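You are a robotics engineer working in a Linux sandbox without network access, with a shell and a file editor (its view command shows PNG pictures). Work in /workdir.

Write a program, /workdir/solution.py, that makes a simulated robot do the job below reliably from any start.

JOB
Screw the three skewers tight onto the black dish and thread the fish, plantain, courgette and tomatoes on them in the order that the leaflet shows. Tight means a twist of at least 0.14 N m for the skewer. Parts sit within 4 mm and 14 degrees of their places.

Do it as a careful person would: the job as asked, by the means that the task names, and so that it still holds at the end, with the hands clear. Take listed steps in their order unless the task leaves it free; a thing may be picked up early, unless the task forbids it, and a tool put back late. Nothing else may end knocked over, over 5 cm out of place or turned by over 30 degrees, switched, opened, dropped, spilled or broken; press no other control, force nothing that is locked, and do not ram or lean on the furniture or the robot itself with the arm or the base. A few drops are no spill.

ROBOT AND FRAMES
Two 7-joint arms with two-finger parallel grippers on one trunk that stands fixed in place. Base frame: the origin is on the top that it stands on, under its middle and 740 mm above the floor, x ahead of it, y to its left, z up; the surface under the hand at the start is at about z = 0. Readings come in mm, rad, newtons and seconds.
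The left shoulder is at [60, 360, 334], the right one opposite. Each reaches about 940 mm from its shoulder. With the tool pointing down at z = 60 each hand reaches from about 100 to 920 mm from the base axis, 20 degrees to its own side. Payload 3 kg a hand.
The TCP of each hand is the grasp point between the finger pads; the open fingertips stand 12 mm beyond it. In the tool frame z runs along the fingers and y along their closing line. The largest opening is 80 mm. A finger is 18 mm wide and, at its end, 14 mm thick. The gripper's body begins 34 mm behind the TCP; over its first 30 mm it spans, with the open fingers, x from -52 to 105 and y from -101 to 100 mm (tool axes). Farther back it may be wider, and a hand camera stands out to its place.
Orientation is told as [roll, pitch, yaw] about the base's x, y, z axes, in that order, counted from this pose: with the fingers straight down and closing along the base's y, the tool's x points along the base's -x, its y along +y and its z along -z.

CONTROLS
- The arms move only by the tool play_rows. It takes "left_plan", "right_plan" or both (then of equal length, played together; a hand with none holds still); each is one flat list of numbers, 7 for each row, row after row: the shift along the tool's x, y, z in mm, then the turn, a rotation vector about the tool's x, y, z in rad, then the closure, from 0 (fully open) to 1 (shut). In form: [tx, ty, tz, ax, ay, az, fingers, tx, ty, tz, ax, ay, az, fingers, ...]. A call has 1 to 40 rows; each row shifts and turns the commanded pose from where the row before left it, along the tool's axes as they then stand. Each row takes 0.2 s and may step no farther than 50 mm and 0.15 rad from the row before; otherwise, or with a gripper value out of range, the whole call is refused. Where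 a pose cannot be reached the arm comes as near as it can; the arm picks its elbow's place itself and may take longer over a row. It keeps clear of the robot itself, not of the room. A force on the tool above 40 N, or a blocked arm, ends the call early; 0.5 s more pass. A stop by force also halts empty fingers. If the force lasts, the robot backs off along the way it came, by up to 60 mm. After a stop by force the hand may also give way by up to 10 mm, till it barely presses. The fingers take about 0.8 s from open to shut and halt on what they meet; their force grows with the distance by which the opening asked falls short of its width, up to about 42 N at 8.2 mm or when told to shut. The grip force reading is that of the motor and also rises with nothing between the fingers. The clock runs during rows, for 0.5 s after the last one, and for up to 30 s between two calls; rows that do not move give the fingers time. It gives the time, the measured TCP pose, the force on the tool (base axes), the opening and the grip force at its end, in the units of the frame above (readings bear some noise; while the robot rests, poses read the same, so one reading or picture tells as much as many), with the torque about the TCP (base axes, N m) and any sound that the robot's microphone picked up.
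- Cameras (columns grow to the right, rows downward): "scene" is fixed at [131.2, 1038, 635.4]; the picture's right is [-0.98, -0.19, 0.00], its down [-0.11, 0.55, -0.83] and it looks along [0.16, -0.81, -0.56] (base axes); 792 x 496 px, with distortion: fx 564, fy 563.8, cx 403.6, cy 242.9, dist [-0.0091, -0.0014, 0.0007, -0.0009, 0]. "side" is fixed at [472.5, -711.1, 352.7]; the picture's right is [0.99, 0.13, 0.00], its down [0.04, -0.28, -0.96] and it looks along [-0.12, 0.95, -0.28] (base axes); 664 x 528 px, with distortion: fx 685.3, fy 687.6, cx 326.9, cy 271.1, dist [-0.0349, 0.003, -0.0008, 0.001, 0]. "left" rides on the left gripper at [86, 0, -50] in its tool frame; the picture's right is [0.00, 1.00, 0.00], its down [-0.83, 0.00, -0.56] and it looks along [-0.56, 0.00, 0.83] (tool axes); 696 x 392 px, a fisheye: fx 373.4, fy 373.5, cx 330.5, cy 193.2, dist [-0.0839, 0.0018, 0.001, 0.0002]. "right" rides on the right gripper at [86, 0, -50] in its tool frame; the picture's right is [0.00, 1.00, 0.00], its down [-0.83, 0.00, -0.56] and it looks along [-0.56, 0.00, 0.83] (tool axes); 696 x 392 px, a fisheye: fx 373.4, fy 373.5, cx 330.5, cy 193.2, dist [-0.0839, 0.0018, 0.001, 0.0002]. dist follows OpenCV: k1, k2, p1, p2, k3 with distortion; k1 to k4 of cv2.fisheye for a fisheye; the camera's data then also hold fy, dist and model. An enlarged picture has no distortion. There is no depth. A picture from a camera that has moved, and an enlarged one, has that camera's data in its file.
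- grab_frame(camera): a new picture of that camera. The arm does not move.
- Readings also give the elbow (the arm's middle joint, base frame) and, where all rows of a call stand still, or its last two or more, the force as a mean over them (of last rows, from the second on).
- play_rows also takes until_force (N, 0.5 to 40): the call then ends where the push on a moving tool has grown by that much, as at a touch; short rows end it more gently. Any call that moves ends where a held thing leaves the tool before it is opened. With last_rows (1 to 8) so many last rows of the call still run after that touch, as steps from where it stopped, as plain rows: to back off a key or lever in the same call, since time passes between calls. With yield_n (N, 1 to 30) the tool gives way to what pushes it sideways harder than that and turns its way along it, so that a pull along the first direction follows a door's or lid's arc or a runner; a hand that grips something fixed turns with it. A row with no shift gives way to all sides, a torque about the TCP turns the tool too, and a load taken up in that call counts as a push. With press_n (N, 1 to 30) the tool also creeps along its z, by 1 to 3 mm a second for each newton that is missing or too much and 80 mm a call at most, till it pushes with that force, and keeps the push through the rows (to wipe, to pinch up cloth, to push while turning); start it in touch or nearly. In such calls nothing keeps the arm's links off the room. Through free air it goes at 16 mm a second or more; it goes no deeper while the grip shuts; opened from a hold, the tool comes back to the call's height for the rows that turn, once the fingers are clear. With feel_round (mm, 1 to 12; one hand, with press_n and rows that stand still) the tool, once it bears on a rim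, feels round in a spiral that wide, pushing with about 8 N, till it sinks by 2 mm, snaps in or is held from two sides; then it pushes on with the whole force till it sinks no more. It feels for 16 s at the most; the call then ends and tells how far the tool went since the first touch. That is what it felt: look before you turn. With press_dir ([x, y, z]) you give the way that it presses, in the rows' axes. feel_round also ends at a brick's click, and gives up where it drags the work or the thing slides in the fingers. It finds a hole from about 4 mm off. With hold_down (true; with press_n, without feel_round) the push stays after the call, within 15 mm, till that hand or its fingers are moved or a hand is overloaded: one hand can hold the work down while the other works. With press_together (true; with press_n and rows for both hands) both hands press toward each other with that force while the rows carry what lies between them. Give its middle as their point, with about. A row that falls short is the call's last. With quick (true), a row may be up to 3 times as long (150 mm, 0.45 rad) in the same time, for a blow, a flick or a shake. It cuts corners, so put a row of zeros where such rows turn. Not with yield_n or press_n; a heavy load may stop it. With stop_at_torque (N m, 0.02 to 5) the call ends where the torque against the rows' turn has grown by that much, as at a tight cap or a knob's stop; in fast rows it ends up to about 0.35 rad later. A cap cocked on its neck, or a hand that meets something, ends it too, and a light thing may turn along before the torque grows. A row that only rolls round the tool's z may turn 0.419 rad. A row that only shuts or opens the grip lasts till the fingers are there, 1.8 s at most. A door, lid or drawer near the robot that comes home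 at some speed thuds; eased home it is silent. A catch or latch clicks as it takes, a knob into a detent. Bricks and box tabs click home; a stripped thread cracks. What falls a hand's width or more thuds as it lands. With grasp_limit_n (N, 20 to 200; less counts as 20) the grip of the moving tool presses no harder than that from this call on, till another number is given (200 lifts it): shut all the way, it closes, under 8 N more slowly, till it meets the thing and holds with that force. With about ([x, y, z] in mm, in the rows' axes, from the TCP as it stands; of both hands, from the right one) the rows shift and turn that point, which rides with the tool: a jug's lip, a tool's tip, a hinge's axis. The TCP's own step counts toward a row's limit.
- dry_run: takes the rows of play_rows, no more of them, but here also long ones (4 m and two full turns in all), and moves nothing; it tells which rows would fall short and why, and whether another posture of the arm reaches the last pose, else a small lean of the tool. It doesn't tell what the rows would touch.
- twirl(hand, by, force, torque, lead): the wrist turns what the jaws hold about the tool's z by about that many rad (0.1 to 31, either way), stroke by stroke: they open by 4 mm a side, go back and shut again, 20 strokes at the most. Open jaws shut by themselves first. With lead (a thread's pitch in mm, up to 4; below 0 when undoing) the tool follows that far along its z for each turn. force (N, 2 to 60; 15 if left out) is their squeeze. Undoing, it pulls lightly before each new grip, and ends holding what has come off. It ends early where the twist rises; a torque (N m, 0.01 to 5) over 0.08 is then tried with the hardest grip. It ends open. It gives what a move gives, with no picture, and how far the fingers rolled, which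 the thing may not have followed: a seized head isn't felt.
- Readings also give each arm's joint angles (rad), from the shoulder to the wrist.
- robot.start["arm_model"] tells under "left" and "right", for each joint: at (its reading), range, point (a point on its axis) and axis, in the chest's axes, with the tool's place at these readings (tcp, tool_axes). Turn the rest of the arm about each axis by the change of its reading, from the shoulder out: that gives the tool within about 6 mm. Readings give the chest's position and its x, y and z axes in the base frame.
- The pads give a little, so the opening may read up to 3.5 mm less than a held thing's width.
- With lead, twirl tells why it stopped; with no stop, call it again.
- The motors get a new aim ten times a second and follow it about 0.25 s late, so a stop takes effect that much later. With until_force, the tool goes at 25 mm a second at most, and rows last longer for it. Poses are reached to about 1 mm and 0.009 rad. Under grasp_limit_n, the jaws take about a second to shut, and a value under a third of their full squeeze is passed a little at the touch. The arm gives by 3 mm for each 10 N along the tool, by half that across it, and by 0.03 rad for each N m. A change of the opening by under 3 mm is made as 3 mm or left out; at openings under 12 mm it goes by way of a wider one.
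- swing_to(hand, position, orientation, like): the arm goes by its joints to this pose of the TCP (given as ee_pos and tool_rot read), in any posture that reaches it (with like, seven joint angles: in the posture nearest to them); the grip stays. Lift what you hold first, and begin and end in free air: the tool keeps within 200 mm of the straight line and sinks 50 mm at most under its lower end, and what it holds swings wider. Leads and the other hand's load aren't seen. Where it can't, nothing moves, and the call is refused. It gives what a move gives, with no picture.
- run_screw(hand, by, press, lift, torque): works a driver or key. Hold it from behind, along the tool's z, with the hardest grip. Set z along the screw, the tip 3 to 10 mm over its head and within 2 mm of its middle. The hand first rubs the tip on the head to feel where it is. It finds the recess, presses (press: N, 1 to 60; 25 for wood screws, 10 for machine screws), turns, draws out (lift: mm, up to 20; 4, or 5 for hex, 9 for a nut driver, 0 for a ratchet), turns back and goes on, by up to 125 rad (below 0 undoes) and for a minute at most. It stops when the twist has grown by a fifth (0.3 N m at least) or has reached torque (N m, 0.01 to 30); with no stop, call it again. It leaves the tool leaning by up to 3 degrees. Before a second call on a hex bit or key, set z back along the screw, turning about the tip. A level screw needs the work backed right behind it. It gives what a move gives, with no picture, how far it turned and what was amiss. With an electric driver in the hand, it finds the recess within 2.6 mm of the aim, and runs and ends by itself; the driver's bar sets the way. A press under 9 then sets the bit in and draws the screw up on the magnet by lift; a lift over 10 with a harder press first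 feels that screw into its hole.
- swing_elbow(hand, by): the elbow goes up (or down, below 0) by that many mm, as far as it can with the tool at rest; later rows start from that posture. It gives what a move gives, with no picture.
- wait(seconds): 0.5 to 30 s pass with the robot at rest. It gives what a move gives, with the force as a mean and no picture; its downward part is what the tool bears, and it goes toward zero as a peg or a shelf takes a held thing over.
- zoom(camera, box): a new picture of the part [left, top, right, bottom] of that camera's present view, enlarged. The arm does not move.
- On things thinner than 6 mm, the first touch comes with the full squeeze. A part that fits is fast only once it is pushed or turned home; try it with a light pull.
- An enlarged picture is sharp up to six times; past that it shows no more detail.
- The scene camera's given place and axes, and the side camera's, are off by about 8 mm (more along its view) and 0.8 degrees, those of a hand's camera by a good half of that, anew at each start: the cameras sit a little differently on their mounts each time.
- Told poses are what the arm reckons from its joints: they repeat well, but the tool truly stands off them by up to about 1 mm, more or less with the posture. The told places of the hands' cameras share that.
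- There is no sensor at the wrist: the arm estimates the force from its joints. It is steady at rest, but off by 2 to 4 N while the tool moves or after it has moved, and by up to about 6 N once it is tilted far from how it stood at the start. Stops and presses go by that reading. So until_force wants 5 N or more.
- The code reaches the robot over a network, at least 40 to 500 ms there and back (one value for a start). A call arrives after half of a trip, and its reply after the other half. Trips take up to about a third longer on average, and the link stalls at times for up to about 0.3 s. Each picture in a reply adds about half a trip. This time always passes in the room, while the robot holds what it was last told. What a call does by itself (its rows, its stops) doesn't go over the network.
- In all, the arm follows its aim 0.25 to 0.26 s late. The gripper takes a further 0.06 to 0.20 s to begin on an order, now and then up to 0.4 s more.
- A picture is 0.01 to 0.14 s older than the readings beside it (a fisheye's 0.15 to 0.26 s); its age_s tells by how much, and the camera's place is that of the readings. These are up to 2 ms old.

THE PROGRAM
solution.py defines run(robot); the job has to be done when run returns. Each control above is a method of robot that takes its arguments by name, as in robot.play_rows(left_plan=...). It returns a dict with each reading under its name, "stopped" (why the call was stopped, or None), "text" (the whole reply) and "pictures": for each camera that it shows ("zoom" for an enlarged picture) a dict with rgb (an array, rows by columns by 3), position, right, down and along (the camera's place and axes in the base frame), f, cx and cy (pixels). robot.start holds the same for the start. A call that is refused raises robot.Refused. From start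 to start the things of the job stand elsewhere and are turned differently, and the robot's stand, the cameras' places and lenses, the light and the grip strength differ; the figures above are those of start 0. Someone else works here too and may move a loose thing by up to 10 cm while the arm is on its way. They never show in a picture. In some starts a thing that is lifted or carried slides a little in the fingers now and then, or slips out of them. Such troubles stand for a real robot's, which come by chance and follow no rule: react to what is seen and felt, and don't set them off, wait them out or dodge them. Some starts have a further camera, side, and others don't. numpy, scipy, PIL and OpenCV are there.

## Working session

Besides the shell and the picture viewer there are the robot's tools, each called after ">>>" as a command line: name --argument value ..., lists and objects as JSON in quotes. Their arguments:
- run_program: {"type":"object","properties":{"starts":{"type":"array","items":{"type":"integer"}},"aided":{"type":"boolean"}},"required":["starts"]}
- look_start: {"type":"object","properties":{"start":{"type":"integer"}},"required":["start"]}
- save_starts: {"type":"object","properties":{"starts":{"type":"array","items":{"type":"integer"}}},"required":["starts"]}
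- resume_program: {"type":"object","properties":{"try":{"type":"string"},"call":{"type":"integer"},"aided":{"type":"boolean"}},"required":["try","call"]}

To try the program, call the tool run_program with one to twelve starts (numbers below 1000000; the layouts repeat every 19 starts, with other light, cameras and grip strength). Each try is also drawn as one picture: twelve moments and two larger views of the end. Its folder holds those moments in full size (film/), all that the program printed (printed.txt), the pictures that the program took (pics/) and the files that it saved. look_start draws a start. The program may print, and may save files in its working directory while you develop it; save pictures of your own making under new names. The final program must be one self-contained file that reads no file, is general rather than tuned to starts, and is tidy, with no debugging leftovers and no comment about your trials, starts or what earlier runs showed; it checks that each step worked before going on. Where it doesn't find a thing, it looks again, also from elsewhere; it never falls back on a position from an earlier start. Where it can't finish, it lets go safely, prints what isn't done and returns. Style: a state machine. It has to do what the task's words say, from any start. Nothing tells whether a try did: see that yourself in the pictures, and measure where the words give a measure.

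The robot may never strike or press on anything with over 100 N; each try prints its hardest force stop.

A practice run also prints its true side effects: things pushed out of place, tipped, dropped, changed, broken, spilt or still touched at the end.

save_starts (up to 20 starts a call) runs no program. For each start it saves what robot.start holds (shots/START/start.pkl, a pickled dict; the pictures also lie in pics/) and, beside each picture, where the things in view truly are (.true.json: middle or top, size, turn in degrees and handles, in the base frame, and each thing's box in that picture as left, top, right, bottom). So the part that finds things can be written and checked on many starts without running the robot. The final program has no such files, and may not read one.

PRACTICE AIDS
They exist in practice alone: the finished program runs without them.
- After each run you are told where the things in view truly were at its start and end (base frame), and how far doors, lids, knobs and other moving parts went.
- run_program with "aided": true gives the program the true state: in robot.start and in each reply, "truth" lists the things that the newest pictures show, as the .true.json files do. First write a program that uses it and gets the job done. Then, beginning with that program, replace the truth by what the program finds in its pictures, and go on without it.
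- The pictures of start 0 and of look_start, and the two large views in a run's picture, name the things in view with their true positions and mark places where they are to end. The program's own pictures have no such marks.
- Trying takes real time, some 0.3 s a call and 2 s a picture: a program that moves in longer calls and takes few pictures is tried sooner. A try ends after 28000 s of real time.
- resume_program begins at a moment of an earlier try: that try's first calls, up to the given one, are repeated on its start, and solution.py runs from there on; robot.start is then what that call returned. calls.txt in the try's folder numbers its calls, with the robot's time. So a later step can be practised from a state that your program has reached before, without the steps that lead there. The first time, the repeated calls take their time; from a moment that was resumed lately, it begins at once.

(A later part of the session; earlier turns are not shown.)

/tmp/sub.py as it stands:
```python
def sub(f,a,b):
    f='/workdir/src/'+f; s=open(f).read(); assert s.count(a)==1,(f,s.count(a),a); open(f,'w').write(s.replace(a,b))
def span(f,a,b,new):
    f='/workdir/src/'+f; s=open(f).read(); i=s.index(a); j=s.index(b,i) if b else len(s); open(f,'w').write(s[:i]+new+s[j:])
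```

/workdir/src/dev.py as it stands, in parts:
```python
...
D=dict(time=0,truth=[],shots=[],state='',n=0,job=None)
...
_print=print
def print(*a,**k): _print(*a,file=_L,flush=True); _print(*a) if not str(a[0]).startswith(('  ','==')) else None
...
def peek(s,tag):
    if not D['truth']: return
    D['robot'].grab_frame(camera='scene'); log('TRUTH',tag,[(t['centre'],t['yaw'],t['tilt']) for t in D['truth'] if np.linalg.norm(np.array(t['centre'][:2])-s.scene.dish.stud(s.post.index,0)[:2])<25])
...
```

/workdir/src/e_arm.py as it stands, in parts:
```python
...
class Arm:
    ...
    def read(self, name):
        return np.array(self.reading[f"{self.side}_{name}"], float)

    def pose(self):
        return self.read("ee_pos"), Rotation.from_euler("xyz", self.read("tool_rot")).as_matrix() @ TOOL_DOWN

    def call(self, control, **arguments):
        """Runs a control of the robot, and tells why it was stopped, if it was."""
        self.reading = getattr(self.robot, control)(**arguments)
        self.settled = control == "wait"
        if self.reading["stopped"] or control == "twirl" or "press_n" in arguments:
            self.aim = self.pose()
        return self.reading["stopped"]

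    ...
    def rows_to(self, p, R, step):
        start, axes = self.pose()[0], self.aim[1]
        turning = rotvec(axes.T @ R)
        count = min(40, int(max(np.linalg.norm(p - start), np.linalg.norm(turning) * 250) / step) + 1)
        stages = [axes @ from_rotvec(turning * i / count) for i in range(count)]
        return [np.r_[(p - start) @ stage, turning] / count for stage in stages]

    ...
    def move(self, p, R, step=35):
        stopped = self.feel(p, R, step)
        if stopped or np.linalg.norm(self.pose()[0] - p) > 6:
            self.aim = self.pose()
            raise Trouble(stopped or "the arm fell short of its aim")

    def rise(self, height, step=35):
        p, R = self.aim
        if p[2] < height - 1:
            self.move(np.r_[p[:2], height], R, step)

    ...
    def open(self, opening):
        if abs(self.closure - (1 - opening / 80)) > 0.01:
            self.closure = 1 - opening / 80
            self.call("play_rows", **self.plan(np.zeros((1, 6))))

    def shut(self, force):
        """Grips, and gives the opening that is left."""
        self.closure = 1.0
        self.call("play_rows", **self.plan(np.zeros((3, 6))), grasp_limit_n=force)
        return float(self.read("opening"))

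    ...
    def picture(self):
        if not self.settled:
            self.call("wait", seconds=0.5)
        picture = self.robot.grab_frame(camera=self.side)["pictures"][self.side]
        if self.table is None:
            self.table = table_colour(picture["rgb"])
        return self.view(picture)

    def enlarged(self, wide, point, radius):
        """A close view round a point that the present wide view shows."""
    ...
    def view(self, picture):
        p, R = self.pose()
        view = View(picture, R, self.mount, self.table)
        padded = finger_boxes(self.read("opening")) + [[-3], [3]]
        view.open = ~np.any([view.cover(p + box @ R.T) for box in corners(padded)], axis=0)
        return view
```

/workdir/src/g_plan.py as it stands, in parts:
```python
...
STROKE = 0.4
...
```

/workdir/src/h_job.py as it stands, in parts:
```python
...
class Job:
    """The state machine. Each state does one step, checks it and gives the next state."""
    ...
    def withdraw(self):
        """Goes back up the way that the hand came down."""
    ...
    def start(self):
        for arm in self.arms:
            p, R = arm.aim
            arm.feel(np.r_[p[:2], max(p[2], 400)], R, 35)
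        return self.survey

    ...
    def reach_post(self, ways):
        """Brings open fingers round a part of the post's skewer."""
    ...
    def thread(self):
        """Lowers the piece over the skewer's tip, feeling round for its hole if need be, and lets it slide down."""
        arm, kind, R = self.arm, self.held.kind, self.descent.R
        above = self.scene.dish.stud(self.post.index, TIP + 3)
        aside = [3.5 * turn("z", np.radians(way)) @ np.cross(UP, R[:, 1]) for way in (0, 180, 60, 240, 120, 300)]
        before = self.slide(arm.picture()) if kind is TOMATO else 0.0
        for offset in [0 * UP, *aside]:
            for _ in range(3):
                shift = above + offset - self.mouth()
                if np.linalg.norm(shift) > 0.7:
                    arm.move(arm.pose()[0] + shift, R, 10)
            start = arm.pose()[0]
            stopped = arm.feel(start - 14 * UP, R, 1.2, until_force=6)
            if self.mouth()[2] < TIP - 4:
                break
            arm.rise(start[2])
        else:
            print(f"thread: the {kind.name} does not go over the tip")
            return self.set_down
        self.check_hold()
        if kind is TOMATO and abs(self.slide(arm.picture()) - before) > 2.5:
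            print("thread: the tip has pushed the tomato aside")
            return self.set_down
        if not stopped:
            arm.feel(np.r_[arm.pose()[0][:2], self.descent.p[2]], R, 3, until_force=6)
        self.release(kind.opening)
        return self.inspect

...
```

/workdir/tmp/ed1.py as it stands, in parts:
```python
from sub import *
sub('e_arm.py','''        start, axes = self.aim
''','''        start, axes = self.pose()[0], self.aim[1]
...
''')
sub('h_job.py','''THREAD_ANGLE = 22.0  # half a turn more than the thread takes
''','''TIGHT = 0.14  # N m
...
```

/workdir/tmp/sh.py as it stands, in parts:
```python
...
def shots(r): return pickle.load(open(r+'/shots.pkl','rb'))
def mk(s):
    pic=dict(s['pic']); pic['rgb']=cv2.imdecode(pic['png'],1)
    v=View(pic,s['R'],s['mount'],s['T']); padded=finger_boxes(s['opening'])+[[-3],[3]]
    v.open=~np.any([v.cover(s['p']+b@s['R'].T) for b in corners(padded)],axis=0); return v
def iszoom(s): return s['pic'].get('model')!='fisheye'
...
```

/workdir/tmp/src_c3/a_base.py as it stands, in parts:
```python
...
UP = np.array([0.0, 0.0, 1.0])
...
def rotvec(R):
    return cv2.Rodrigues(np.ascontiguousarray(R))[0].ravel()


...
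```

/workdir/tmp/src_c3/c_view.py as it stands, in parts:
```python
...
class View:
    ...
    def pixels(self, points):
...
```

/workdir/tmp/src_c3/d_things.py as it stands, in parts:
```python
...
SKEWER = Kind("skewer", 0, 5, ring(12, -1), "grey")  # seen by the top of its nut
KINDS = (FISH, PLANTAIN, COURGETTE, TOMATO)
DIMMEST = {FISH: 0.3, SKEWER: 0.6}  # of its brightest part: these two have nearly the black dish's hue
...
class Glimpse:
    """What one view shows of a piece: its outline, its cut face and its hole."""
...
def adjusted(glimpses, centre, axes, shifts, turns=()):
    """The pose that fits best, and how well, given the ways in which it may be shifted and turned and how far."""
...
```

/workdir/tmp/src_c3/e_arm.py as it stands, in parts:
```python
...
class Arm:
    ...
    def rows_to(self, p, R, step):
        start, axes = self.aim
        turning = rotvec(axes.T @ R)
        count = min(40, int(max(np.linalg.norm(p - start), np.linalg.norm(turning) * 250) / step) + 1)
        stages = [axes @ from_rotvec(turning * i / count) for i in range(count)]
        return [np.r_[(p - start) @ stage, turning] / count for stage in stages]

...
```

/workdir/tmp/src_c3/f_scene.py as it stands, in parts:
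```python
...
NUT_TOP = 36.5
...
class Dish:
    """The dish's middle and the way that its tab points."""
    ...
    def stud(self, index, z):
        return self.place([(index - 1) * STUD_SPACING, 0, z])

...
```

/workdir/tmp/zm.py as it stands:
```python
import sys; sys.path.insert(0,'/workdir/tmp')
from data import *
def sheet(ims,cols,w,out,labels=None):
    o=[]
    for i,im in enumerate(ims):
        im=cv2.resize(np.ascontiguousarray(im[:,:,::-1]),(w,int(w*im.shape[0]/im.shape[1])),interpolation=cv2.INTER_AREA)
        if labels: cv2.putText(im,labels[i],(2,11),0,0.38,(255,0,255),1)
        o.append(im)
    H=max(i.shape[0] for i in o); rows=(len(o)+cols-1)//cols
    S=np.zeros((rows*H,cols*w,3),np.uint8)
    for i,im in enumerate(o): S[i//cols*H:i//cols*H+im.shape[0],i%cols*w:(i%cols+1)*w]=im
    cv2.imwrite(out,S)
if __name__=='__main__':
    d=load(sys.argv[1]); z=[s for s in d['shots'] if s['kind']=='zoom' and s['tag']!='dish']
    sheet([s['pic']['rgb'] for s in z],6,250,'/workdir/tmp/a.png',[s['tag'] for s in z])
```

```bash
cd /workdir; cat src/dev.py build.py tmp/x.sh tmp/lg tmp/sh.py tmp/sub.py; cat tmp/e3.py; df -h . | tail -1
```

```text
# ---- development hooks
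import pickle,time as _t,os,glob,sys as _sys
RESUME=None
np.set_printoptions(suppress=True,precision=2,linewidth=200)
D=dict(time=0,truth=[],shots=[],state='',n=0,job=None)
def _kind(n): return {k.name:k for k in (*KINDS,SKEWER)}[n]
class _P(pickle.Pickler):
    def persistent_id(s,o):
        if isinstance(o,Kind): return ('kind',o.name)
        if isinstance(o,Proxy): return ('robot',)
        if isinstance(o,type) and o.__name__ in('Job','Arm','Scene','Dish','Post','Thing','Descent','Kinematics'): return ('class',o.__name__)
        if isinstance(o,dict) and 'pictures' in o: return ('reading',{k:v for k,v in o.items() if k not in('pictures','truth')})
class _U(pickle.Unpickler):
    def persistent_load(s,p): return _kind(p[1]) if p[0]=='kind' else D['robot'] if p[0]=='robot' else globals()[p[1]] if p[0]=='class' else p[1]
_L=open('log.txt','a')
_print=print
def print(*a,**k): _print(*a,file=_L,flush=True); _print(*a) if not str(a[0]).startswith(('  ','==')) else None
def log(*a): print('  ',*a)
class Proxy:
    def __init__(s,r): s.r=r; s.start=r.start; s.Refused=r.Refused
    def __getattr__(s,n):
        def f(**k):
            D['n']+=1
            try: r=getattr(s.r,n)(**k)
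            except s.Refused as e: log('REFUSED',n,str(e)[:80],np.round(k.get('position',0))); raise
            D['time']=r.get('time',D['time'])
            if r.get('pictures'):
                T=r.get('truth') or []; D['truth']=T['things'] if isinstance(T,dict) else T
            h=k.get('hand') or ('left' if 'left_plan' in k else 'right')
            extra=[l for l in r['text'].split('\n') if not l.startswith(('left','right','chest','time','stopped'))] if n in('twirl','play_rows','swing_to','wait') else []
            if r.get('stopped') or any(extra) or any(x in k for x in('until_force','stop_at_torque','grasp_limit_n','press_n')):
                log('#%d'%D['n'],n,{a:b for a,b in k.items() if a in('until_force','stop_at_torque','grasp_limit_n','press_n')},r[h+'_ee_pos'],'F',r[h+'_force'],'Tz',r[h+'_ft_torque'][2],'op',r[h+'_opening'],r[h+'_gripper_force'],(r['stopped'] or '')[:110].replace('the force on the tool changed by as much as was asked; the commanded pose now lies on the row','TOUCH'),' | '.join(extra)[:300])
            return r
        return f
def truth_of(kind,c):
    T=[t for t in D['truth'] if kind.name in t['name'] and t['size'][0]<60]
    if not T: return ''
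    def cen(t): return np.array(t['centre'],float)-([0,0,54] if kind is SKEWER else 0)
    t=min(T,key=lambda t:np.linalg.norm(cen(t)-c)); return 'err %s tilt %s yaw %s'%((c-cen(t)).round(1),t['tilt'],t['yaw'])
def _pose(A): return 'tilt %.0f yaw %.0f'%(np.degrees(np.arccos(min(1,A[2,2]))),np.degrees(np.arctan2(A[1,0],A[0,0])))
_adj=adjusted
def adjusted(g,c,A,*a,**k):
    r=_adj(g,c,A,*a,**k); who=_sys._getframe(1).f_code.co_name
    if who not in('fit_piece','<listcomp>','slide'): log(who,g[0].kind.name,r[0].round(1),'d',(r[0]-c).round(1),_pose(r[1]),'q %.2f'%r[2],'||',truth_of(g[0].kind,r[0]))
    return r
_fp=fit_piece
def fit_piece(g):
    r=_fp(g); log('fit',len(g),r[0].round(1),_pose(r[1]),'q %.2f'%r[2],'||',truth_of(g[0].kind,r[0])); return r
_rf=Dish.refitted
def _refitted(s,*a):
    d,q=_rf(s,*a); log('dish',d.numbers.round(3),'d',(d.numbers-s.numbers).round(2),'q %.2f'%q); return d,q
Dish.refitted=_refitted
_cal=Job.calibrate
def _calibrate(s,arm,v):
    _cal(s,arm,v); log('calibrated',arm.side,arm.mount[:3],np.degrees(arm.mount[3:]),'swell %.2f'%arm.swell,s.scene.dish.numbers,[(t['centre'],t['yaw']) for t in D['truth'] if 'dish' in t['name']])
Job.calibrate=_calibrate
_beg=Job.begin
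def _begin(s,d):
    r=_beg(s,d)
    if r: d=s.descent; log('descent',d.arm.side,d.p.round(),'yaw %.0f lean %.0f roll %.0f'%(np.degrees(np.arctan2(-d.R[0,1],d.R[1,1])),np.degrees(np.arcsin(d.R[2,0])),np.degrees(np.arcsin(d.R[2,1]))),d.held and (d.held.centre.round(1),d.held.axes[:,2].round(2)))
    else: log('no descent')
    return r
Job.begin=_begin
_view=Arm.view
def _v(s,pic):
    v=_view(s,pic); j=D['job']; q={k:x for k,x in pic.items() if k!='rgb'}; q['png']=cv2.imencode('.png',pic['rgb'])[1]
    D['shots'].append(dict(state=D['state'],n=D['n'],hand=s.side,pic=q,p=s.pose()[0],R=s.pose()[1],mount=s.mount,T=s.table,swell=s.swell,opening=float(s.read('opening')),truth=D['truth'],kind=j.thing and j.thing.kind.name,
        thing=j.thing and (j.thing.centre,j.thing.axes),held=j.held and (j.held.centre,j.held.axes),dish=j.scene.dish and j.scene.dish.numbers,post=j.post and (j.post.index,j.post.threaded)))
    return v
Arm.view=_v
_ease=Arm.ease_shut
def _e(s,*a):
    n=D['n']; _ease(s,*a); log('eased',D['n']-n,'%.2f'%(80-80*s.closure),s.read('opening'),s.read('gripper_force'))
Arm.ease_shut=_e
_slide=Job.slide
def _s(s,w):
    r=_slide(s,w); c=s.held_pose()[0]; log('slide %.1f'%r,'grip',s.arm.read('opening'),s.arm.read('gripper_force'),truth_of(s.held.kind,c)); return r
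Job.slide=_s
_feel=Arm.feel
def _f(s,p,R,step=3,**k):
    r=_feel(s,p,R,step,**k); j=D['job']
    if D['state']=='thread' and j.held and 'until_force' in k: log('depth %.1f'%(TIP-j.mouth()[2]),'off',(j.mouth()-j.scene.dish.stud(j.post.index,0))[:2].round(1),'STOP' if r else '')
    if D['state']=='tighten' and step==20: D['tz']=s.read('ft_torque')[2]
    elif D['state']=='tighten' and 'tz' in D: D.pop('tz')
    return r
Arm.feel=_f
_open=Arm.open
def _o(s,w):
    _open(s,w)
    if 'tz' in D: log('twist %.2f'%(D.pop('tz')-s.read('ft_torque')[2]))
Arm.open=_o
def peek(s,tag):
    if not D['truth']: return
    D['robot'].grab_frame(camera='scene'); log('TRUTH',tag,[(t['centre'],t['yaw'],t['tilt']) for t in D['truth'] if np.linalg.norm(np.array(t['centre'][:2])-s.scene.dish.stud(s.post.index,0)[:2])<25])
_tw=Arm.twirl
def _twirl(s,a):
    r=_tw(s,a); peek(D['job'],'twirl'); return r
Arm.twirl=_twirl
def _wrap(name):
    f=getattr(Job,name)
    def g(s):
        D['state']=name
        with open('st_%04d_%s.pkl'%(D['n'],name),'wb') as o: _P(o).dump(s)
        print('== #%d t=%.0f cpu=%.0f %s %s %s'%(D['n'],D['time'],_t.process_time(),name,s.arm.side,(s.thing.kind.name,s.thing.centre.round(),s.post.index) if s.thing else ''),flush=True)
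        r=f(s)
        if name in('tighten','inspect'): peek(s,name)
        if name=='survey': log([(t.kind.name[:4],*t.centre[:2].round().astype(int).tolist()) for t in s.scene.loose])
        return r
    g.__name__=name; setattr(Job,name,g)
for _n in [n for n in 'start survey choose locate pick carry align set_down seat screw tighten thread inspect recover finish report push_down raise_skewer review'.split() if hasattr(Job,n)]: _wrap(_n)
def run(robot):
    D['robot']=robot=Proxy(robot)
    try:
        if RESUME:
            job=_U(open(RESUME,'rb')).load(); n,state=os.path.basename(RESUME)[3:-4].split('_',1); D['n']=int(n)
        else: job,state=Job(robot),'start'
        D['job']=job; job.run(getattr(job,state))
    finally: pickle.dump(D['shots'],open('shots.pkl','wb'))
import sys,re,glob
out=[open('/workdir/src/00_head.txt').read()]
for f in sorted(glob.glob('/workdir/src/[a-h]_*.py')):
    out.append(re.sub(r'^from [a-h]_\w+ import \*\n','',open(f).read(),flags=re.M).strip('\n'))
s=out[0]+'\n'+out[1]
for part in out[2:]: s+=('\n\n\n')+part
s+='\n'
if 'dev' in sys.argv: s+='\n\n'+open('/workdir/src/dev.py').read().replace('RESUME=None','RESUME=%r'%(sys.argv[2] if len(sys.argv)>2 else None))
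open('/workdir/solution.py','w').write(s); print(len(s.split('\n')),'lines')
#!/bin/bash
cd /workdir; f=$(ls /workdir/runs/$1/st_$(printf %04d $2)_*.pkl | tail -1); echo $f; python build.py dev $f; [ -n "$3" ] && cat $3 >> solution.py; true
#!/bin/bash
# lg run from to : log between call numbers
awk -v a=$2 -v b=$3 '/^== #/{n=substr($2,2)+0} n>=a && n<=b' /workdir/runs/$1/log.txt | sed -e 's/stopped in row \([0-9]*\) ([a-z]* hand): the force on the tool changed[^|]*/TOUCH\1/; s/stopped in row \([0-9]*\) ([a-z]* hand): the torque grew.*/TORQUE\1/; s/array//g; s/play_rows //; s/  */ /g; s/\[ /[/g; s/ cpu=[0-9]*//; s/until_force/uf/; s/grasp_limit_n/lim/' | grep -v "choose\|resting" | cut -c1-170
import sys; sys.path.insert(0,'/workdir/tmp'); sys.path.insert(0,'/workdir/src')
from zm import sheet
from h_job import *
import pickle,glob
np.set_printoptions(suppress=True,precision=2,linewidth=200)
KN={k.name:k for k in (*KINDS,SKEWER)}
def shots(r): return pickle.load(open(r+'/shots.pkl','rb'))
def mk(s):
    pic=dict(s['pic']); pic['rgb']=cv2.imdecode(pic['png'],1)
    v=View(pic,s['R'],s['mount'],s['T']); padded=finger_boxes(s['opening'])+[[-3],[3]]
    v.open=~np.any([v.cover(s['p']+b@s['R'].T) for b in corners(padded)],axis=0); return v
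def iszoom(s): return s['pic'].get('model')!='fisheye'
def draw(g,c,A):
    im=g.view.rgb.copy(); im[~g.view.open]//=2; k=max(1,int(g.view.scale(c)/2.5))
    for o,col in((g.outline,(255,0,255)),(g.face,(0,255,255))):
        if o:
            for u in o.pixels: cv2.circle(im,tuple(int(a) for a in u),k,col,-1)
    if g.hole is not None: cv2.circle(im,tuple(int(a) for a in g.view.pixels(g.view.eye+g.hole*100)[0]),2*k,(0,255,255),-1)
    cv2.polylines(im,[cv2.convexHull(np.int32(g.view.pixels(g.kind.body@A.T+c)))],True,(255,255,0),max(1,k-1))
    return im
if __name__=='__main__':
    # sh.py cols width run:state[:zoom|frame] or run:n0-n1 ...
    ims=[];lab=[]
    for a in sys.argv[3:]:
        r,sel,*k=a.split(':')
        for s in shots(glob.glob('/workdir/runs/'+r)[0]):
            ok=s['state']==sel if sel[0].isalpha() else int(sel.split('-')[0])<=s['n']<=int(sel.split('-')[-1])
            if ok and (not k or iszoom(s)==(k[0]=='zoom')): ims.append(mk(s).rgb); lab.append('%s #%d %s'%(r,s['n'],s['state']))
    sheet(ims[:36],int(sys.argv[1]),int(sys.argv[2]),'/workdir/tmp/a.png',lab)
def sub(f,a,b):
    f='/workdir/src/'+f; s=open(f).read(); assert s.count(a)==1,(f,s.count(a),a); open(f,'w').write(s.replace(a,b))
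def span(f,a,b,new):
    f='/workdir/src/'+f; s=open(f).read(); i=s.index(a); j=s.index(b,i) if b else len(s); open(f,'w').write(s[:i]+new+s[j:])
def tighten(s):
    arm=s.arm; arm.closure=1-12/80; arm.call('wait',seconds=0.5); arm.aim=arm.pose(); p,R=arm.aim; _print(p,arm.read('opening'))
    arm.open(20)
    for lim in (0,200,0,200):
        o=[]
        if lim: arm.shut(lim)
        for a in (-0.6,0,-0.6,0)[:1]*1:
            for b in (-0.3,-0.6,-0.9): arm.feel(p,turn('z',b)@R,20); o.append(arm.read('ft_torque')[2])
        arm.open(20); o.append(arm.read('ft_torque')[2]); arm.move(p,R); o.append(arm.read('ft_torque')[2]); _print('twist',lim,np.array(o))
    for lim in (20,200):
        arm.move(p+6*UP,R); arm.shut(lim); o=[]
        for z in (2,4,6,8,10,12):
            st=arm.feel(p+(6-z)*UP,R,2); o.append((round(p[2]+6-arm.pose()[0][2],1),float(arm.read('force')[2])))
            if st: break
        arm.call('wait',seconds=2); _print('push',lim,arm.read('gripper_force'),o,arm.read('force')); arm.open(20)
Job.tighten=tighten; Job.recover=Job.report
/dev/vda        252G  3.7G   78G   5% /
```

```bash
cd /workdir; cp -r src tmp/src_c4; cat > tmp/ed2.py <<'EOF'
from sub import *
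sub('e_arm.py',"start, axes = self.pose()[0], self.aim[1]","start, axes = self.aim")
sub('e_arm.py','''    def rise(self''','''    def nudge(self, shift):
        """Shifts the hand from where it truly stands."""
        self.aim = self.pose()[0], self.aim[1]
        self.move(self.aim[0] + shift, self.aim[1], 10)

    def rise(self''')
sub('h_job.py',"arm.move(arm.pose()[0] + shift, R, 10)","arm.nudge(shift)")
sub('h_job.py',"""            start = arm.pose()[0]
            stopped""","""            start = arm.aim[0]
            stopped""")
sub('h_job.py',"np.r_[arm.pose()[0][:2], self.descent.p[2]]","np.r_[start[:2], self.descent.p[2]]")
EOF
cd tmp; python ed2.py; cd ..; ls runs/029_start21/st_01[0-3]* runs/029_start21/st_00[7-9]*; tmp/lg 029_start21 70 150
cat > tmp/e4.py <<'EOF'
def tighten(s):
    s.reach_post(nut_grasps); arm=s.arm; p,R=arm.aim; c=s.scene.dish.stud(s.post.index,28)
    def yaw(): return rotvec(arm.pose()[1]@R.T)[2]
    def pic():
        w=arm.picture(); arm.enlarged(w,c,22); peek(s,'x')
    pic()
    for k in range(6):
        o=[yaw()]; t=[arm.read('ft_torque')[2]]
        if k not in (0,4): arm.shut(32)
        else: arm.open(32)
        o.append(yaw()); t.append(arm.read('ft_torque')[2])
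        arm.move(p,s.descent.turned,20); o.append(yaw()+STROKE); t.append(arm.read('ft_torque')[2])
        arm.call('wait',seconds=1); o.append(yaw()+STROKE); t.append(arm.read('ft_torque')[2])
        arm.open(40); o.append(yaw()+STROKE); t.append(arm.read('ft_torque')[2])
        arm.call('wait',seconds=1); o.append(yaw()+STROKE); t.append(arm.read('ft_torque')[2])
        arm.move(p,R); _print(k,(np.array(o)*1000).round(1),np.array(t),arm.pose()[0]-p); pic()
    s.withdraw()
def _t(s): D['state']='exp'; tighten(s)
Job.tighten=_t; Job.recover=Job.report
EOF
```

```text
runs/029_start21/st_0075_pick.pkl
runs/029_start21/st_0084_carry.pkl
runs/029_start21/st_0085_align.pkl
runs/029_start21/st_0093_seat.pkl
runs/029_start21/st_0094_screw.pkl
runs/029_start21/st_0101_tighten.pkl
== #75 t=108 pick right ('skewer', ([432., -478., 30.]), 1)
 descent right [432. -478. 133.] yaw -30 lean 0 roll 0 (([0. , 0. , 102.5]), ([0., 0., -1.]))
 pick skewer [431.7 -477.7 30.5] d [-0.2 0.5 0. ] tilt 0 yaw 0 q 0.70 || err [-1.3 1.3 -0.5] tilt 0 yaw -99.0
 #81 {'uf': 8} [432.3, -478.2, 133.0] F [-2.1, 1.3, -0.7] Tz 0.14 op 25.4 0.1 
 #82 {'lim': 200} [432.3, -478.2, 133.0] F [-2.0, 1.1, -0.8] Tz 0.13 op 5.0 23.5 
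== #84 t=122 carry right ('skewer', ([432., -478., 30.]), 1)
 descent right [354. -78. 139.] yaw 46 lean 0 roll 0 (([0.6, 0. , 102.5]), ([0., 0., -1.]))
== #85 t=125 align right ('skewer', ([432., -478., 30.]), 1)
 dish [354.42 -78.98 4.73] d [0.59 -0.63 -0.01] q 0.77
 find_nut skewer [353.1 -77.5 229.4] d [-1.1 0.8 1.9] tilt 0 yaw 76 q 0.94 || err [-2.9 -0.5 1.4] tilt 0 yaw -23.0
 dish [354.06 -79.31 4.73] d [-0.35 -0.33 0. ] q 0.84
 find_nut skewer [354.1 -79.2 57.2] d [0. 0.1 -1.3] tilt 0 yaw 76 q 0.92 || err [-2.9 -0.2 1.2] tilt 0 yaw -23.0
== #93 t=131 seat right ('skewer', ([432., -478., 30.]), 1)
 #94 {'uf': 6} [355.2, -79.8, 142.1] F [-0.4, -0.2, -5.0] Tz 0.12 op 5.0 24.5 TOUCH11
== #94 t=134 screw right 
 #95 twirl {} [355.6, -79.3, 140.9] F [-2.1, -1.9, -1.2] Tz 0.01 op 12.0 0.0 fingers rolled: 17.453 | strokes: 7
 TRUTH twirl [([356.0, -91.0, 15.0], -89.0, 0), ([356.0, -79.0, 91.0], 57.0, 0)]
 #97 twirl {} [355.0, -80.8, 140.5] F [-0.2, -0.5, -0.7] Tz -0.09 op 12.0 0.2 fingers rolled: 2.147 | strokes: 3
 TRUTH twirl [([356.0, -93.0, 15.0], -89.0, 0), ([356.0, -81.0, 91.0], -3.0, 0)]
== #101 t=219 tighten right 
 descent right [354. -79. 37.] yaw 106 lean 40 roll -7 None
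 dish [355.73 -80.76 4.73] d [1.66 -1.44 -0. ] q 0.85
 #107 {'uf': 8} [355.6, -80.6, 37.8] F [-0.7, 0.3, 0.5] Tz 0.25 op 40.1 0.0 
 #108 {'lim': 32} [355.4, -80.6, 37.9] F [-2.0, -0.1, 0.5] Tz 0.15 op 25.0 24.2 
 twist 0.23
 #112 {'lim': 32} [355.5, -81.3, 36.8] F [0.2, -0.6, 0.3] Tz 0.33 op 25.2 24.3 
 twist 0.12
 #116 {'lim': 32} [355.3, -81.0, 36.9] F [-1.7, 1.3, -1.5] Tz 0.12 op 25.2 24.4 
 twist -0.02
 #120 {'lim': 32} [356.4, -81.1, 36.6] F [-2.9, 0.4, -2.1] Tz 0.13 op 25.0 23.6 
 twist 0.01
 #124 {'lim': 32} [355.9, -78.3, 37.0] F [2.2, 1.2, -0.6] Tz 0.1 op 25.0 24.6 
 twist 0.00
 #128 {'lim': 32} [356.1, -80.8, 37.2] F [1.8, 2.8, -1.4] Tz 0.12 op 24.7 24.1 
 twist 0.06
 #132 {'lim': 32} [356.2, -80.3, 37.0] F [0.6, 0.8, -0.3] Tz 0.0 op 24.7 23.8 
 twist 0.05
 #136 {'lim': 32} [356.1, -78.9, 36.4] F [-0.6, 2.0, -1.1] Tz 0.11 op 25.0 23.8 
 twist 0.10
 TRUTH tighten [([356.0, -90.0, 15.0], -90.0, 0), ([356.0, -78.0, 91.0], -25.0, 0)]
== #142 t=282 screw right 
 descent right [356. -81. 142.] yaw 45 lean 0 roll 0 None
 dish [355.5 -77.33 4.71] d [-0.23 3.43 -0.01] q 0.82
 #147 {'uf': 8} [355.4, -77.2, 141.9] F [-2.6, -0.7, 0.0] Tz 0.06 op 39.6 0.0 
 #148 {'lim': 200} [355.6, -77.4, 141.9] F [-0.1, -1.9, 0.1] Tz 0.04 op 5.0 23.6 
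 #149 twirl {} [356.3, -77.1, 142.2] F [-1.3, -0.3, -1.2] Tz -0.01 op 12.0 0.0 it turns too hard, or the strokes slip, at about 0.15 N m fingers rolled: 2.531 | strokes: 
 TRUTH twirl [([356.0, -90.0, 15.0], -90.0, 0), ([356.0, -77.0, 91.0], -25.0, 0)]
```

```bash
cd /workdir; tmp/x.sh 029_start21 101 tmp/e4.py
```

```text
/workdir/runs/029_start21/st_0101_tighten.pkl
1696 lines
```

>>> resume_program --try "029_start21" --call 101 --aided true

```text
start 21: the program ran to its end; ended at 299 s after 72 calls; force stops 0; side effects: none; picture: runs/030_start21/film.png
truly, at the start (base frame, mm): skewer dish middle [355.0, -92.0, 15.0], turned -89.0 degrees; plantain slice middle [459.0, 296.0, 11.0], turned 58.0 degrees; fish chunk middle [329.0, 205.0, 25.0], turned -153.0 degrees; courgette slice middle [427.0, -544.0, 9.0], turned 116.0 degrees; cherry tomato middle [487.0, -375.0, 26.0], turned 80.0 degrees; courgette slice middle [186.0, -401.0, 9.0], turned -113.0 degrees; cherry tomato middle [498.0, -488.0, 14.0], turned -172.0 degrees; plantain slice middle [526.0, -137.0, 11.0], turned 52.0 degrees; fish chunk middle [481.0, 37.0, 17.0], turned 20.0 degrees; fish chunk middle [456.0, -81.0, 13.0], turned 154.0 degrees; courgette slice middle [227.0, -103.0, 9.0], turned 160.0 degrees; cherry tomato middle [503.0, -230.0, 14.0], turned 117.0 degrees; plantain slice middle [228.0, -18.0, 11.0], turned -52.0 degrees; skewer middle [285.0, -455.0, 85.0], turned -99.0 degrees; skewer middle [359.0, -467.0, 85.0], turned -99.0 degrees; skewer middle [433.0, -479.0, 85.0], turned -99.0 degrees
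truly, at the end (base frame, mm): skewer dish middle [357.0, -93.0, 15.0], turned -89.0 degrees; plantain slice middle [459.0, 296.0, 11.0], turned 58.0 degrees; fish chunk middle [329.0, 205.0, 25.0], turned -153.0 degrees; courgette slice middle [427.0, -544.0, 9.0], turned 116.0 degrees; cherry tomato middle [487.0, -375.0, 26.0], turned 80.0 degrees; courgette slice middle [186.0, -401.0, 9.0], turned -113.0 degrees; cherry tomato middle [498.0, -488.0, 14.0], turned -172.0 degrees; plantain slice middle [526.0, -137.0, 11.0], turned 52.0 degrees; fish chunk middle [481.0, 37.0, 17.0], turned 20.0 degrees; fish chunk middle [456.0, -81.0, 13.0], turned 154.0 degrees; courgette slice middle [227.0, -103.0, 9.0], turned 160.0 degrees; cherry tomato middle [503.0, -230.0, 14.0], turned 117.0 degrees; plantain slice middle [228.0, -18.0, 11.0], turned -52.0 degrees; skewer middle [285.0, -455.0, 85.0], turned -99.0 degrees; skewer middle [359.0, -467.0, 85.0], turned -99.0 degrees; skewer middle [356.0, -81.0, 91.0], turned -24.0 degrees
0 [-0.5 -0.5  0.8  2.8  2.8  2.8] [0.16 0.17 0.18 0.19 0.19 0.18] [0.22 0.61 0.8 ]
1 [-3.1 -4.6  3.3  1.3  2.   2. ] [-0.02 -0.05  0.32  0.25  0.08  0.08] [0.22 0.31 0.3 ]
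2 [0.8 2.6 9.5 7.5 0.9 0.9] [-0.01  0.04  0.36  0.27  0.12  0.11] [0.02 0.21 0.5 ]
3 [-1.9 -1.4  7.1  3.7  3.8  3.8] [0.19 0.22 0.39 0.37 0.21 0.21] [0.72 0.91 0.7 ]
4 [-4.4 -4.4 -1.2  2.8  2.8  2.8] [0.09 0.08 0.07 0.06 0.07 0.06] [-0.68  0.41  0.7 ]
5 [0.6 1.7 4.3 4.3 4.  4. ] [0.07 0.11 0.11 0.1  0.07 0.08] [0.32 0.11 0.4 ]
```

```bash
cd /workdir; grep -v "^  *#" runs/030_start21/log.txt | cut -c1-200; python tmp/sh.py 4 400 030_start21:exp:zoom; cat runs/030_start21/calls.txt | tail -3; ls runs/030_start21; cat runs/030_start21/printed.txt | tail -3
```

```text
   descent right [354. -79.  37.] yaw 106 lean 40 roll -7 None
   dish [355.48 -80.91   4.73] d [ 1.42 -1.59 -0.  ] q 0.85
   TRUTH x [([356.0, -93.0, 15.0], -89.0, 0), ([356.0, -81.0, 91.0], -3.0, 0)]
   TRUTH x [([356.0, -93.0, 15.0], -89.0, 0), ([356.0, -81.0, 91.0], -3.0, 0)]
   TRUTH x [([357.0, -93.0, 15.0], -89.0, 0), ([356.0, -81.0, 91.0], -19.0, 0)]
   TRUTH x [([357.0, -93.0, 15.0], -89.0, 0), ([357.0, -81.0, 91.0], -19.0, 0)]
   TRUTH x [([357.0, -93.0, 15.0], -89.0, 0), ([357.0, -81.0, 91.0], -22.0, 0)]
   TRUTH x [([357.0, -93.0, 15.0], -89.0, 0), ([357.0, -81.0, 91.0], -22.0, 0)]
   TRUTH x [([357.0, -93.0, 15.0], -89.0, 0), ([356.0, -81.0, 91.0], -24.0, 0)]
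171 296.1 s grab_frame
172 297.4 s play_rows
173 299.0 s play_rows
calls.txt
film
film.png
log.txt
pics
printed.txt
shots.pkl
solution.py
3 [-1.9 -1.4  7.1  3.7  3.8  3.8] [0.19 0.22 0.39 0.37 0.21 0.21] [0.72 0.91 0.7 ]
4 [-4.4 -4.4 -1.2  2.8  2.8  2.8] [0.09 0.08 0.07 0.06 0.07 0.06] [-0.68  0.41  0.7 ]
5 [0.6 1.7 4.3 4.3 4.  4. ] [0.07 0.11 0.11 0.1  0.07 0.08] [0.32 0.11 0.4 ]
```

View /workdir/tmp/a.png

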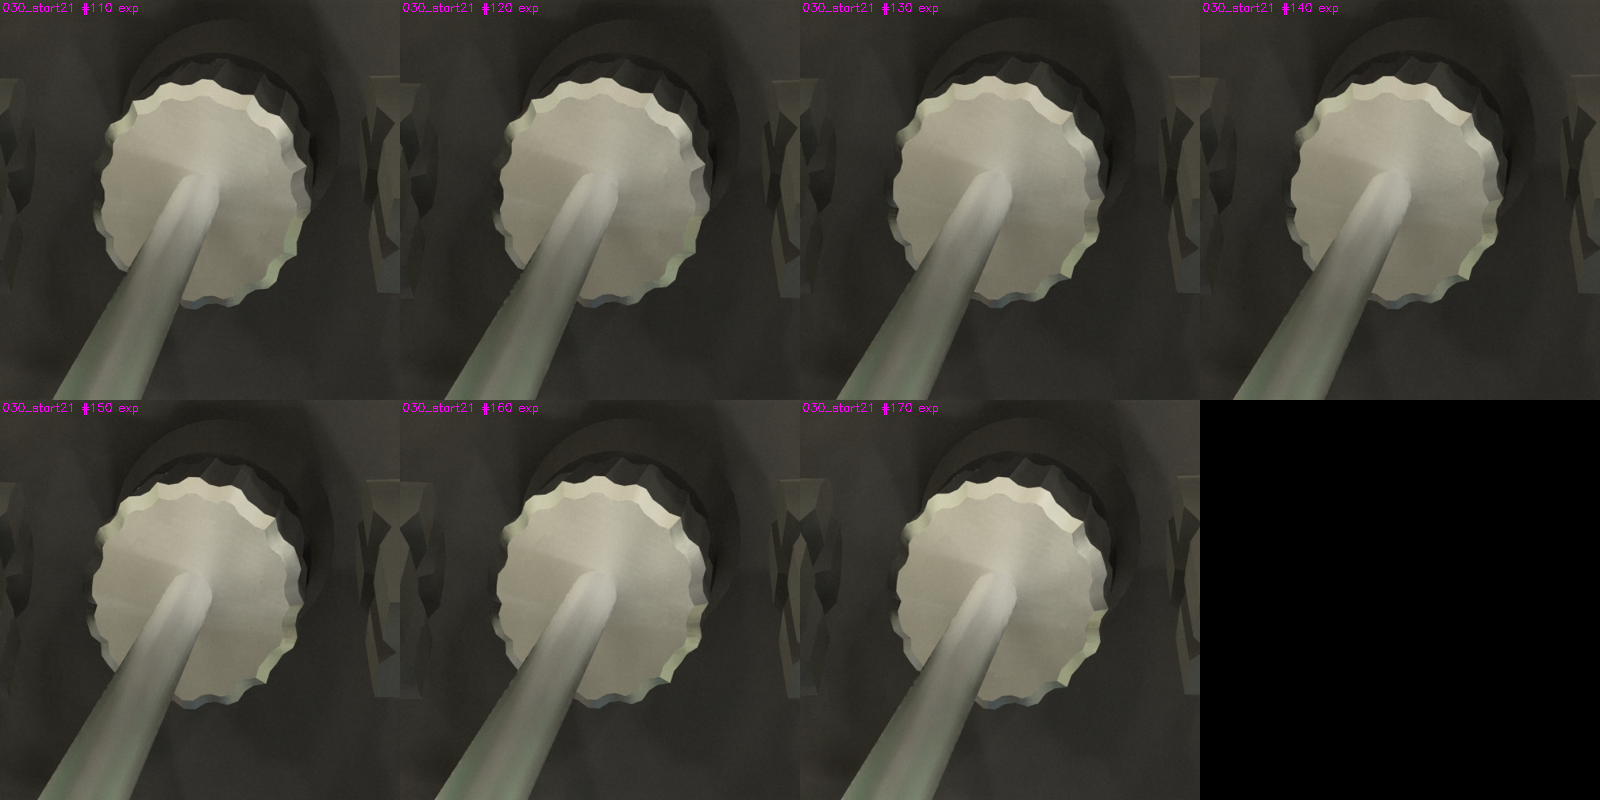

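```bash
cd /workdir; cat >> src/d_things.py <<'EOF'


def knurl(view, near):
    """A complex number whose phase goes once round as the nut turns by one tooth."""
    centre = adjusted([Glimpse(view, SKEWER, near)], near, np.eye(3), 2 * np.eye(3)[:2])[0]
    angles = np.linspace(0, 2 * np.pi, 10 * TEETH, endpoint=False)
    rim = np.column_stack([np.cos(angles), np.sin(angles), 0 * angles])
    u, v = view.pixels([centre - UP + radius * rim for radius in np.linspace(11, 13, 9)]).T
    light = ndimage.map_coordinates(view.rgb[..., 1].astype(float), [v, u], order=1).reshape(9, -1)
    return np.mean(light * np.exp(1j * TEETH * angles))
EOF
sed -i 's/^KINDS = (FISH, PLANTAIN, COURGETTE, TOMATO)/&\nTEETH = 18  # round a nut/' src/d_things.py
cd tmp; cat > t12.py <<'EOF'
from sh import *
for s in shots('/workdir/runs/030_start21'):
    if iszoom(s):
        v=mk(s); c=Dish(*s['dish']).stud(s['post'][0],NUT_TOP); k=knurl(v,c); print(s['n'],round(abs(k),2),round(np.degrees(np.angle(k))/18,1),adjusted([Glimpse(v, SKEWER, c)], c, np.eye(3), 2 * np.eye(3)[:2])[::2])
EOF
python t12.py
```

```text
110 1.06 6.3 (array([355.25, -82.11,  36.5 ]), np.float64(0.6862412830606931))
120 1.34 5.6 (array([355.25, -82.2 ,  36.5 ]), np.float64(0.8218613778781106))
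130 2.46 8.7 (array([355.72, -82.13,  36.5 ]), np.float64(0.86265042391042))
140 2.38 8.0 (array([355.92, -81.94,  36.5 ]), np.float64(0.8581025453083712))
150 2.67 5.2 (array([355.85, -82.05,  36.5 ]), np.float64(0.8240615898190478))
160 2.73 5.3 (array([355.53, -82.15,  36.5 ]), np.float64(0.8359117589357634))
170 2.75 2.7 (array([355.56, -82.08,  36.5 ]), np.float64(0.8391503119654046))
```

```bash
cd /workdir/tmp; cat > ed3.py <<'EOF'
from sub import *
span('d_things.py','def knurl(',None,'''def knurl(view, near):
    """The phases of a nut's teeth, in each sixth of some circles round its rim."""
    centre = adjusted([Glimpse(view, SKEWER, near)], near, np.eye(3), 2 * np.eye(3)[:2])[0]
    angles = np.linspace(0, 2 * np.pi, 10 * TEETH, endpoint=False)
    rim = np.column_stack([np.cos(angles), np.sin(angles), 0 * angles])
    u, v = view.pixels([centre - UP + radius * rim for radius in np.linspace(11, 12.6, 9)]).T
    light = ndimage.map_coordinates(view.rgb[..., 1].astype(float), [v, u], order=1).reshape(9, -1)
    return np.angle((light * np.exp(1j * TEETH * angles)).reshape(9, 6, -1).sum(axis=2))
''')
EOF
python ed3.py; cat > t12.py <<'EOF'
from sh import *
K=[]
for s in shots('/workdir/runs/030_start21'):
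    if iszoom(s):
        v=mk(s); c=Dish(*s['dish']).stud(s['post'][0],NUT_TOP); K.append(knurl(v,c))
T=[-3,-3,-19,-19,-22,-22,-24]
for i,j in itertools.combinations(range(7),2):
    z=np.exp(1j*(K[j]-K[i])).mean(); print(T[j]-T[i],(T[j]-T[i]+10)%20-10,round(abs(z),2),round(np.degrees(np.angle(z))/18,1),'cos %.2f'%z.real)
EOF
python t12.py
```

```text
0 0 0.9 -0.2 cos 0.90
-16 4 0.52 3.6 cos 0.23
-16 4 0.6 3.4 cos 0.29
-19 1 0.7 2.1 cos 0.56
-19 1 0.61 2.0 cos 0.50
-21 -1 0.71 0.4 cos 0.71
-16 4 0.61 3.3 cos 0.31
-16 4 0.6 3.1 cos 0.34
-19 1 0.73 2.2 cos 0.57
-19 1 0.66 1.9 cos 0.55
-21 -1 0.74 0.6 cos 0.72
0 0 0.82 -0.5 cos 0.81
-3 -3 0.78 -1.7 cos 0.67
-3 -3 0.81 -2.3 cos 0.61
-5 -5 0.72 -3.3 cos 0.36
-3 -3 0.73 -1.7 cos 0.62
-3 -3 0.74 -2.0 cos 0.60
-5 -5 0.67 -3.4 cos 0.33
0 0 0.94 -0.3 cos 0.93
-2 -2 0.92 -1.7 cos 0.79
-2 -2 0.89 -1.4 cos 0.81
```

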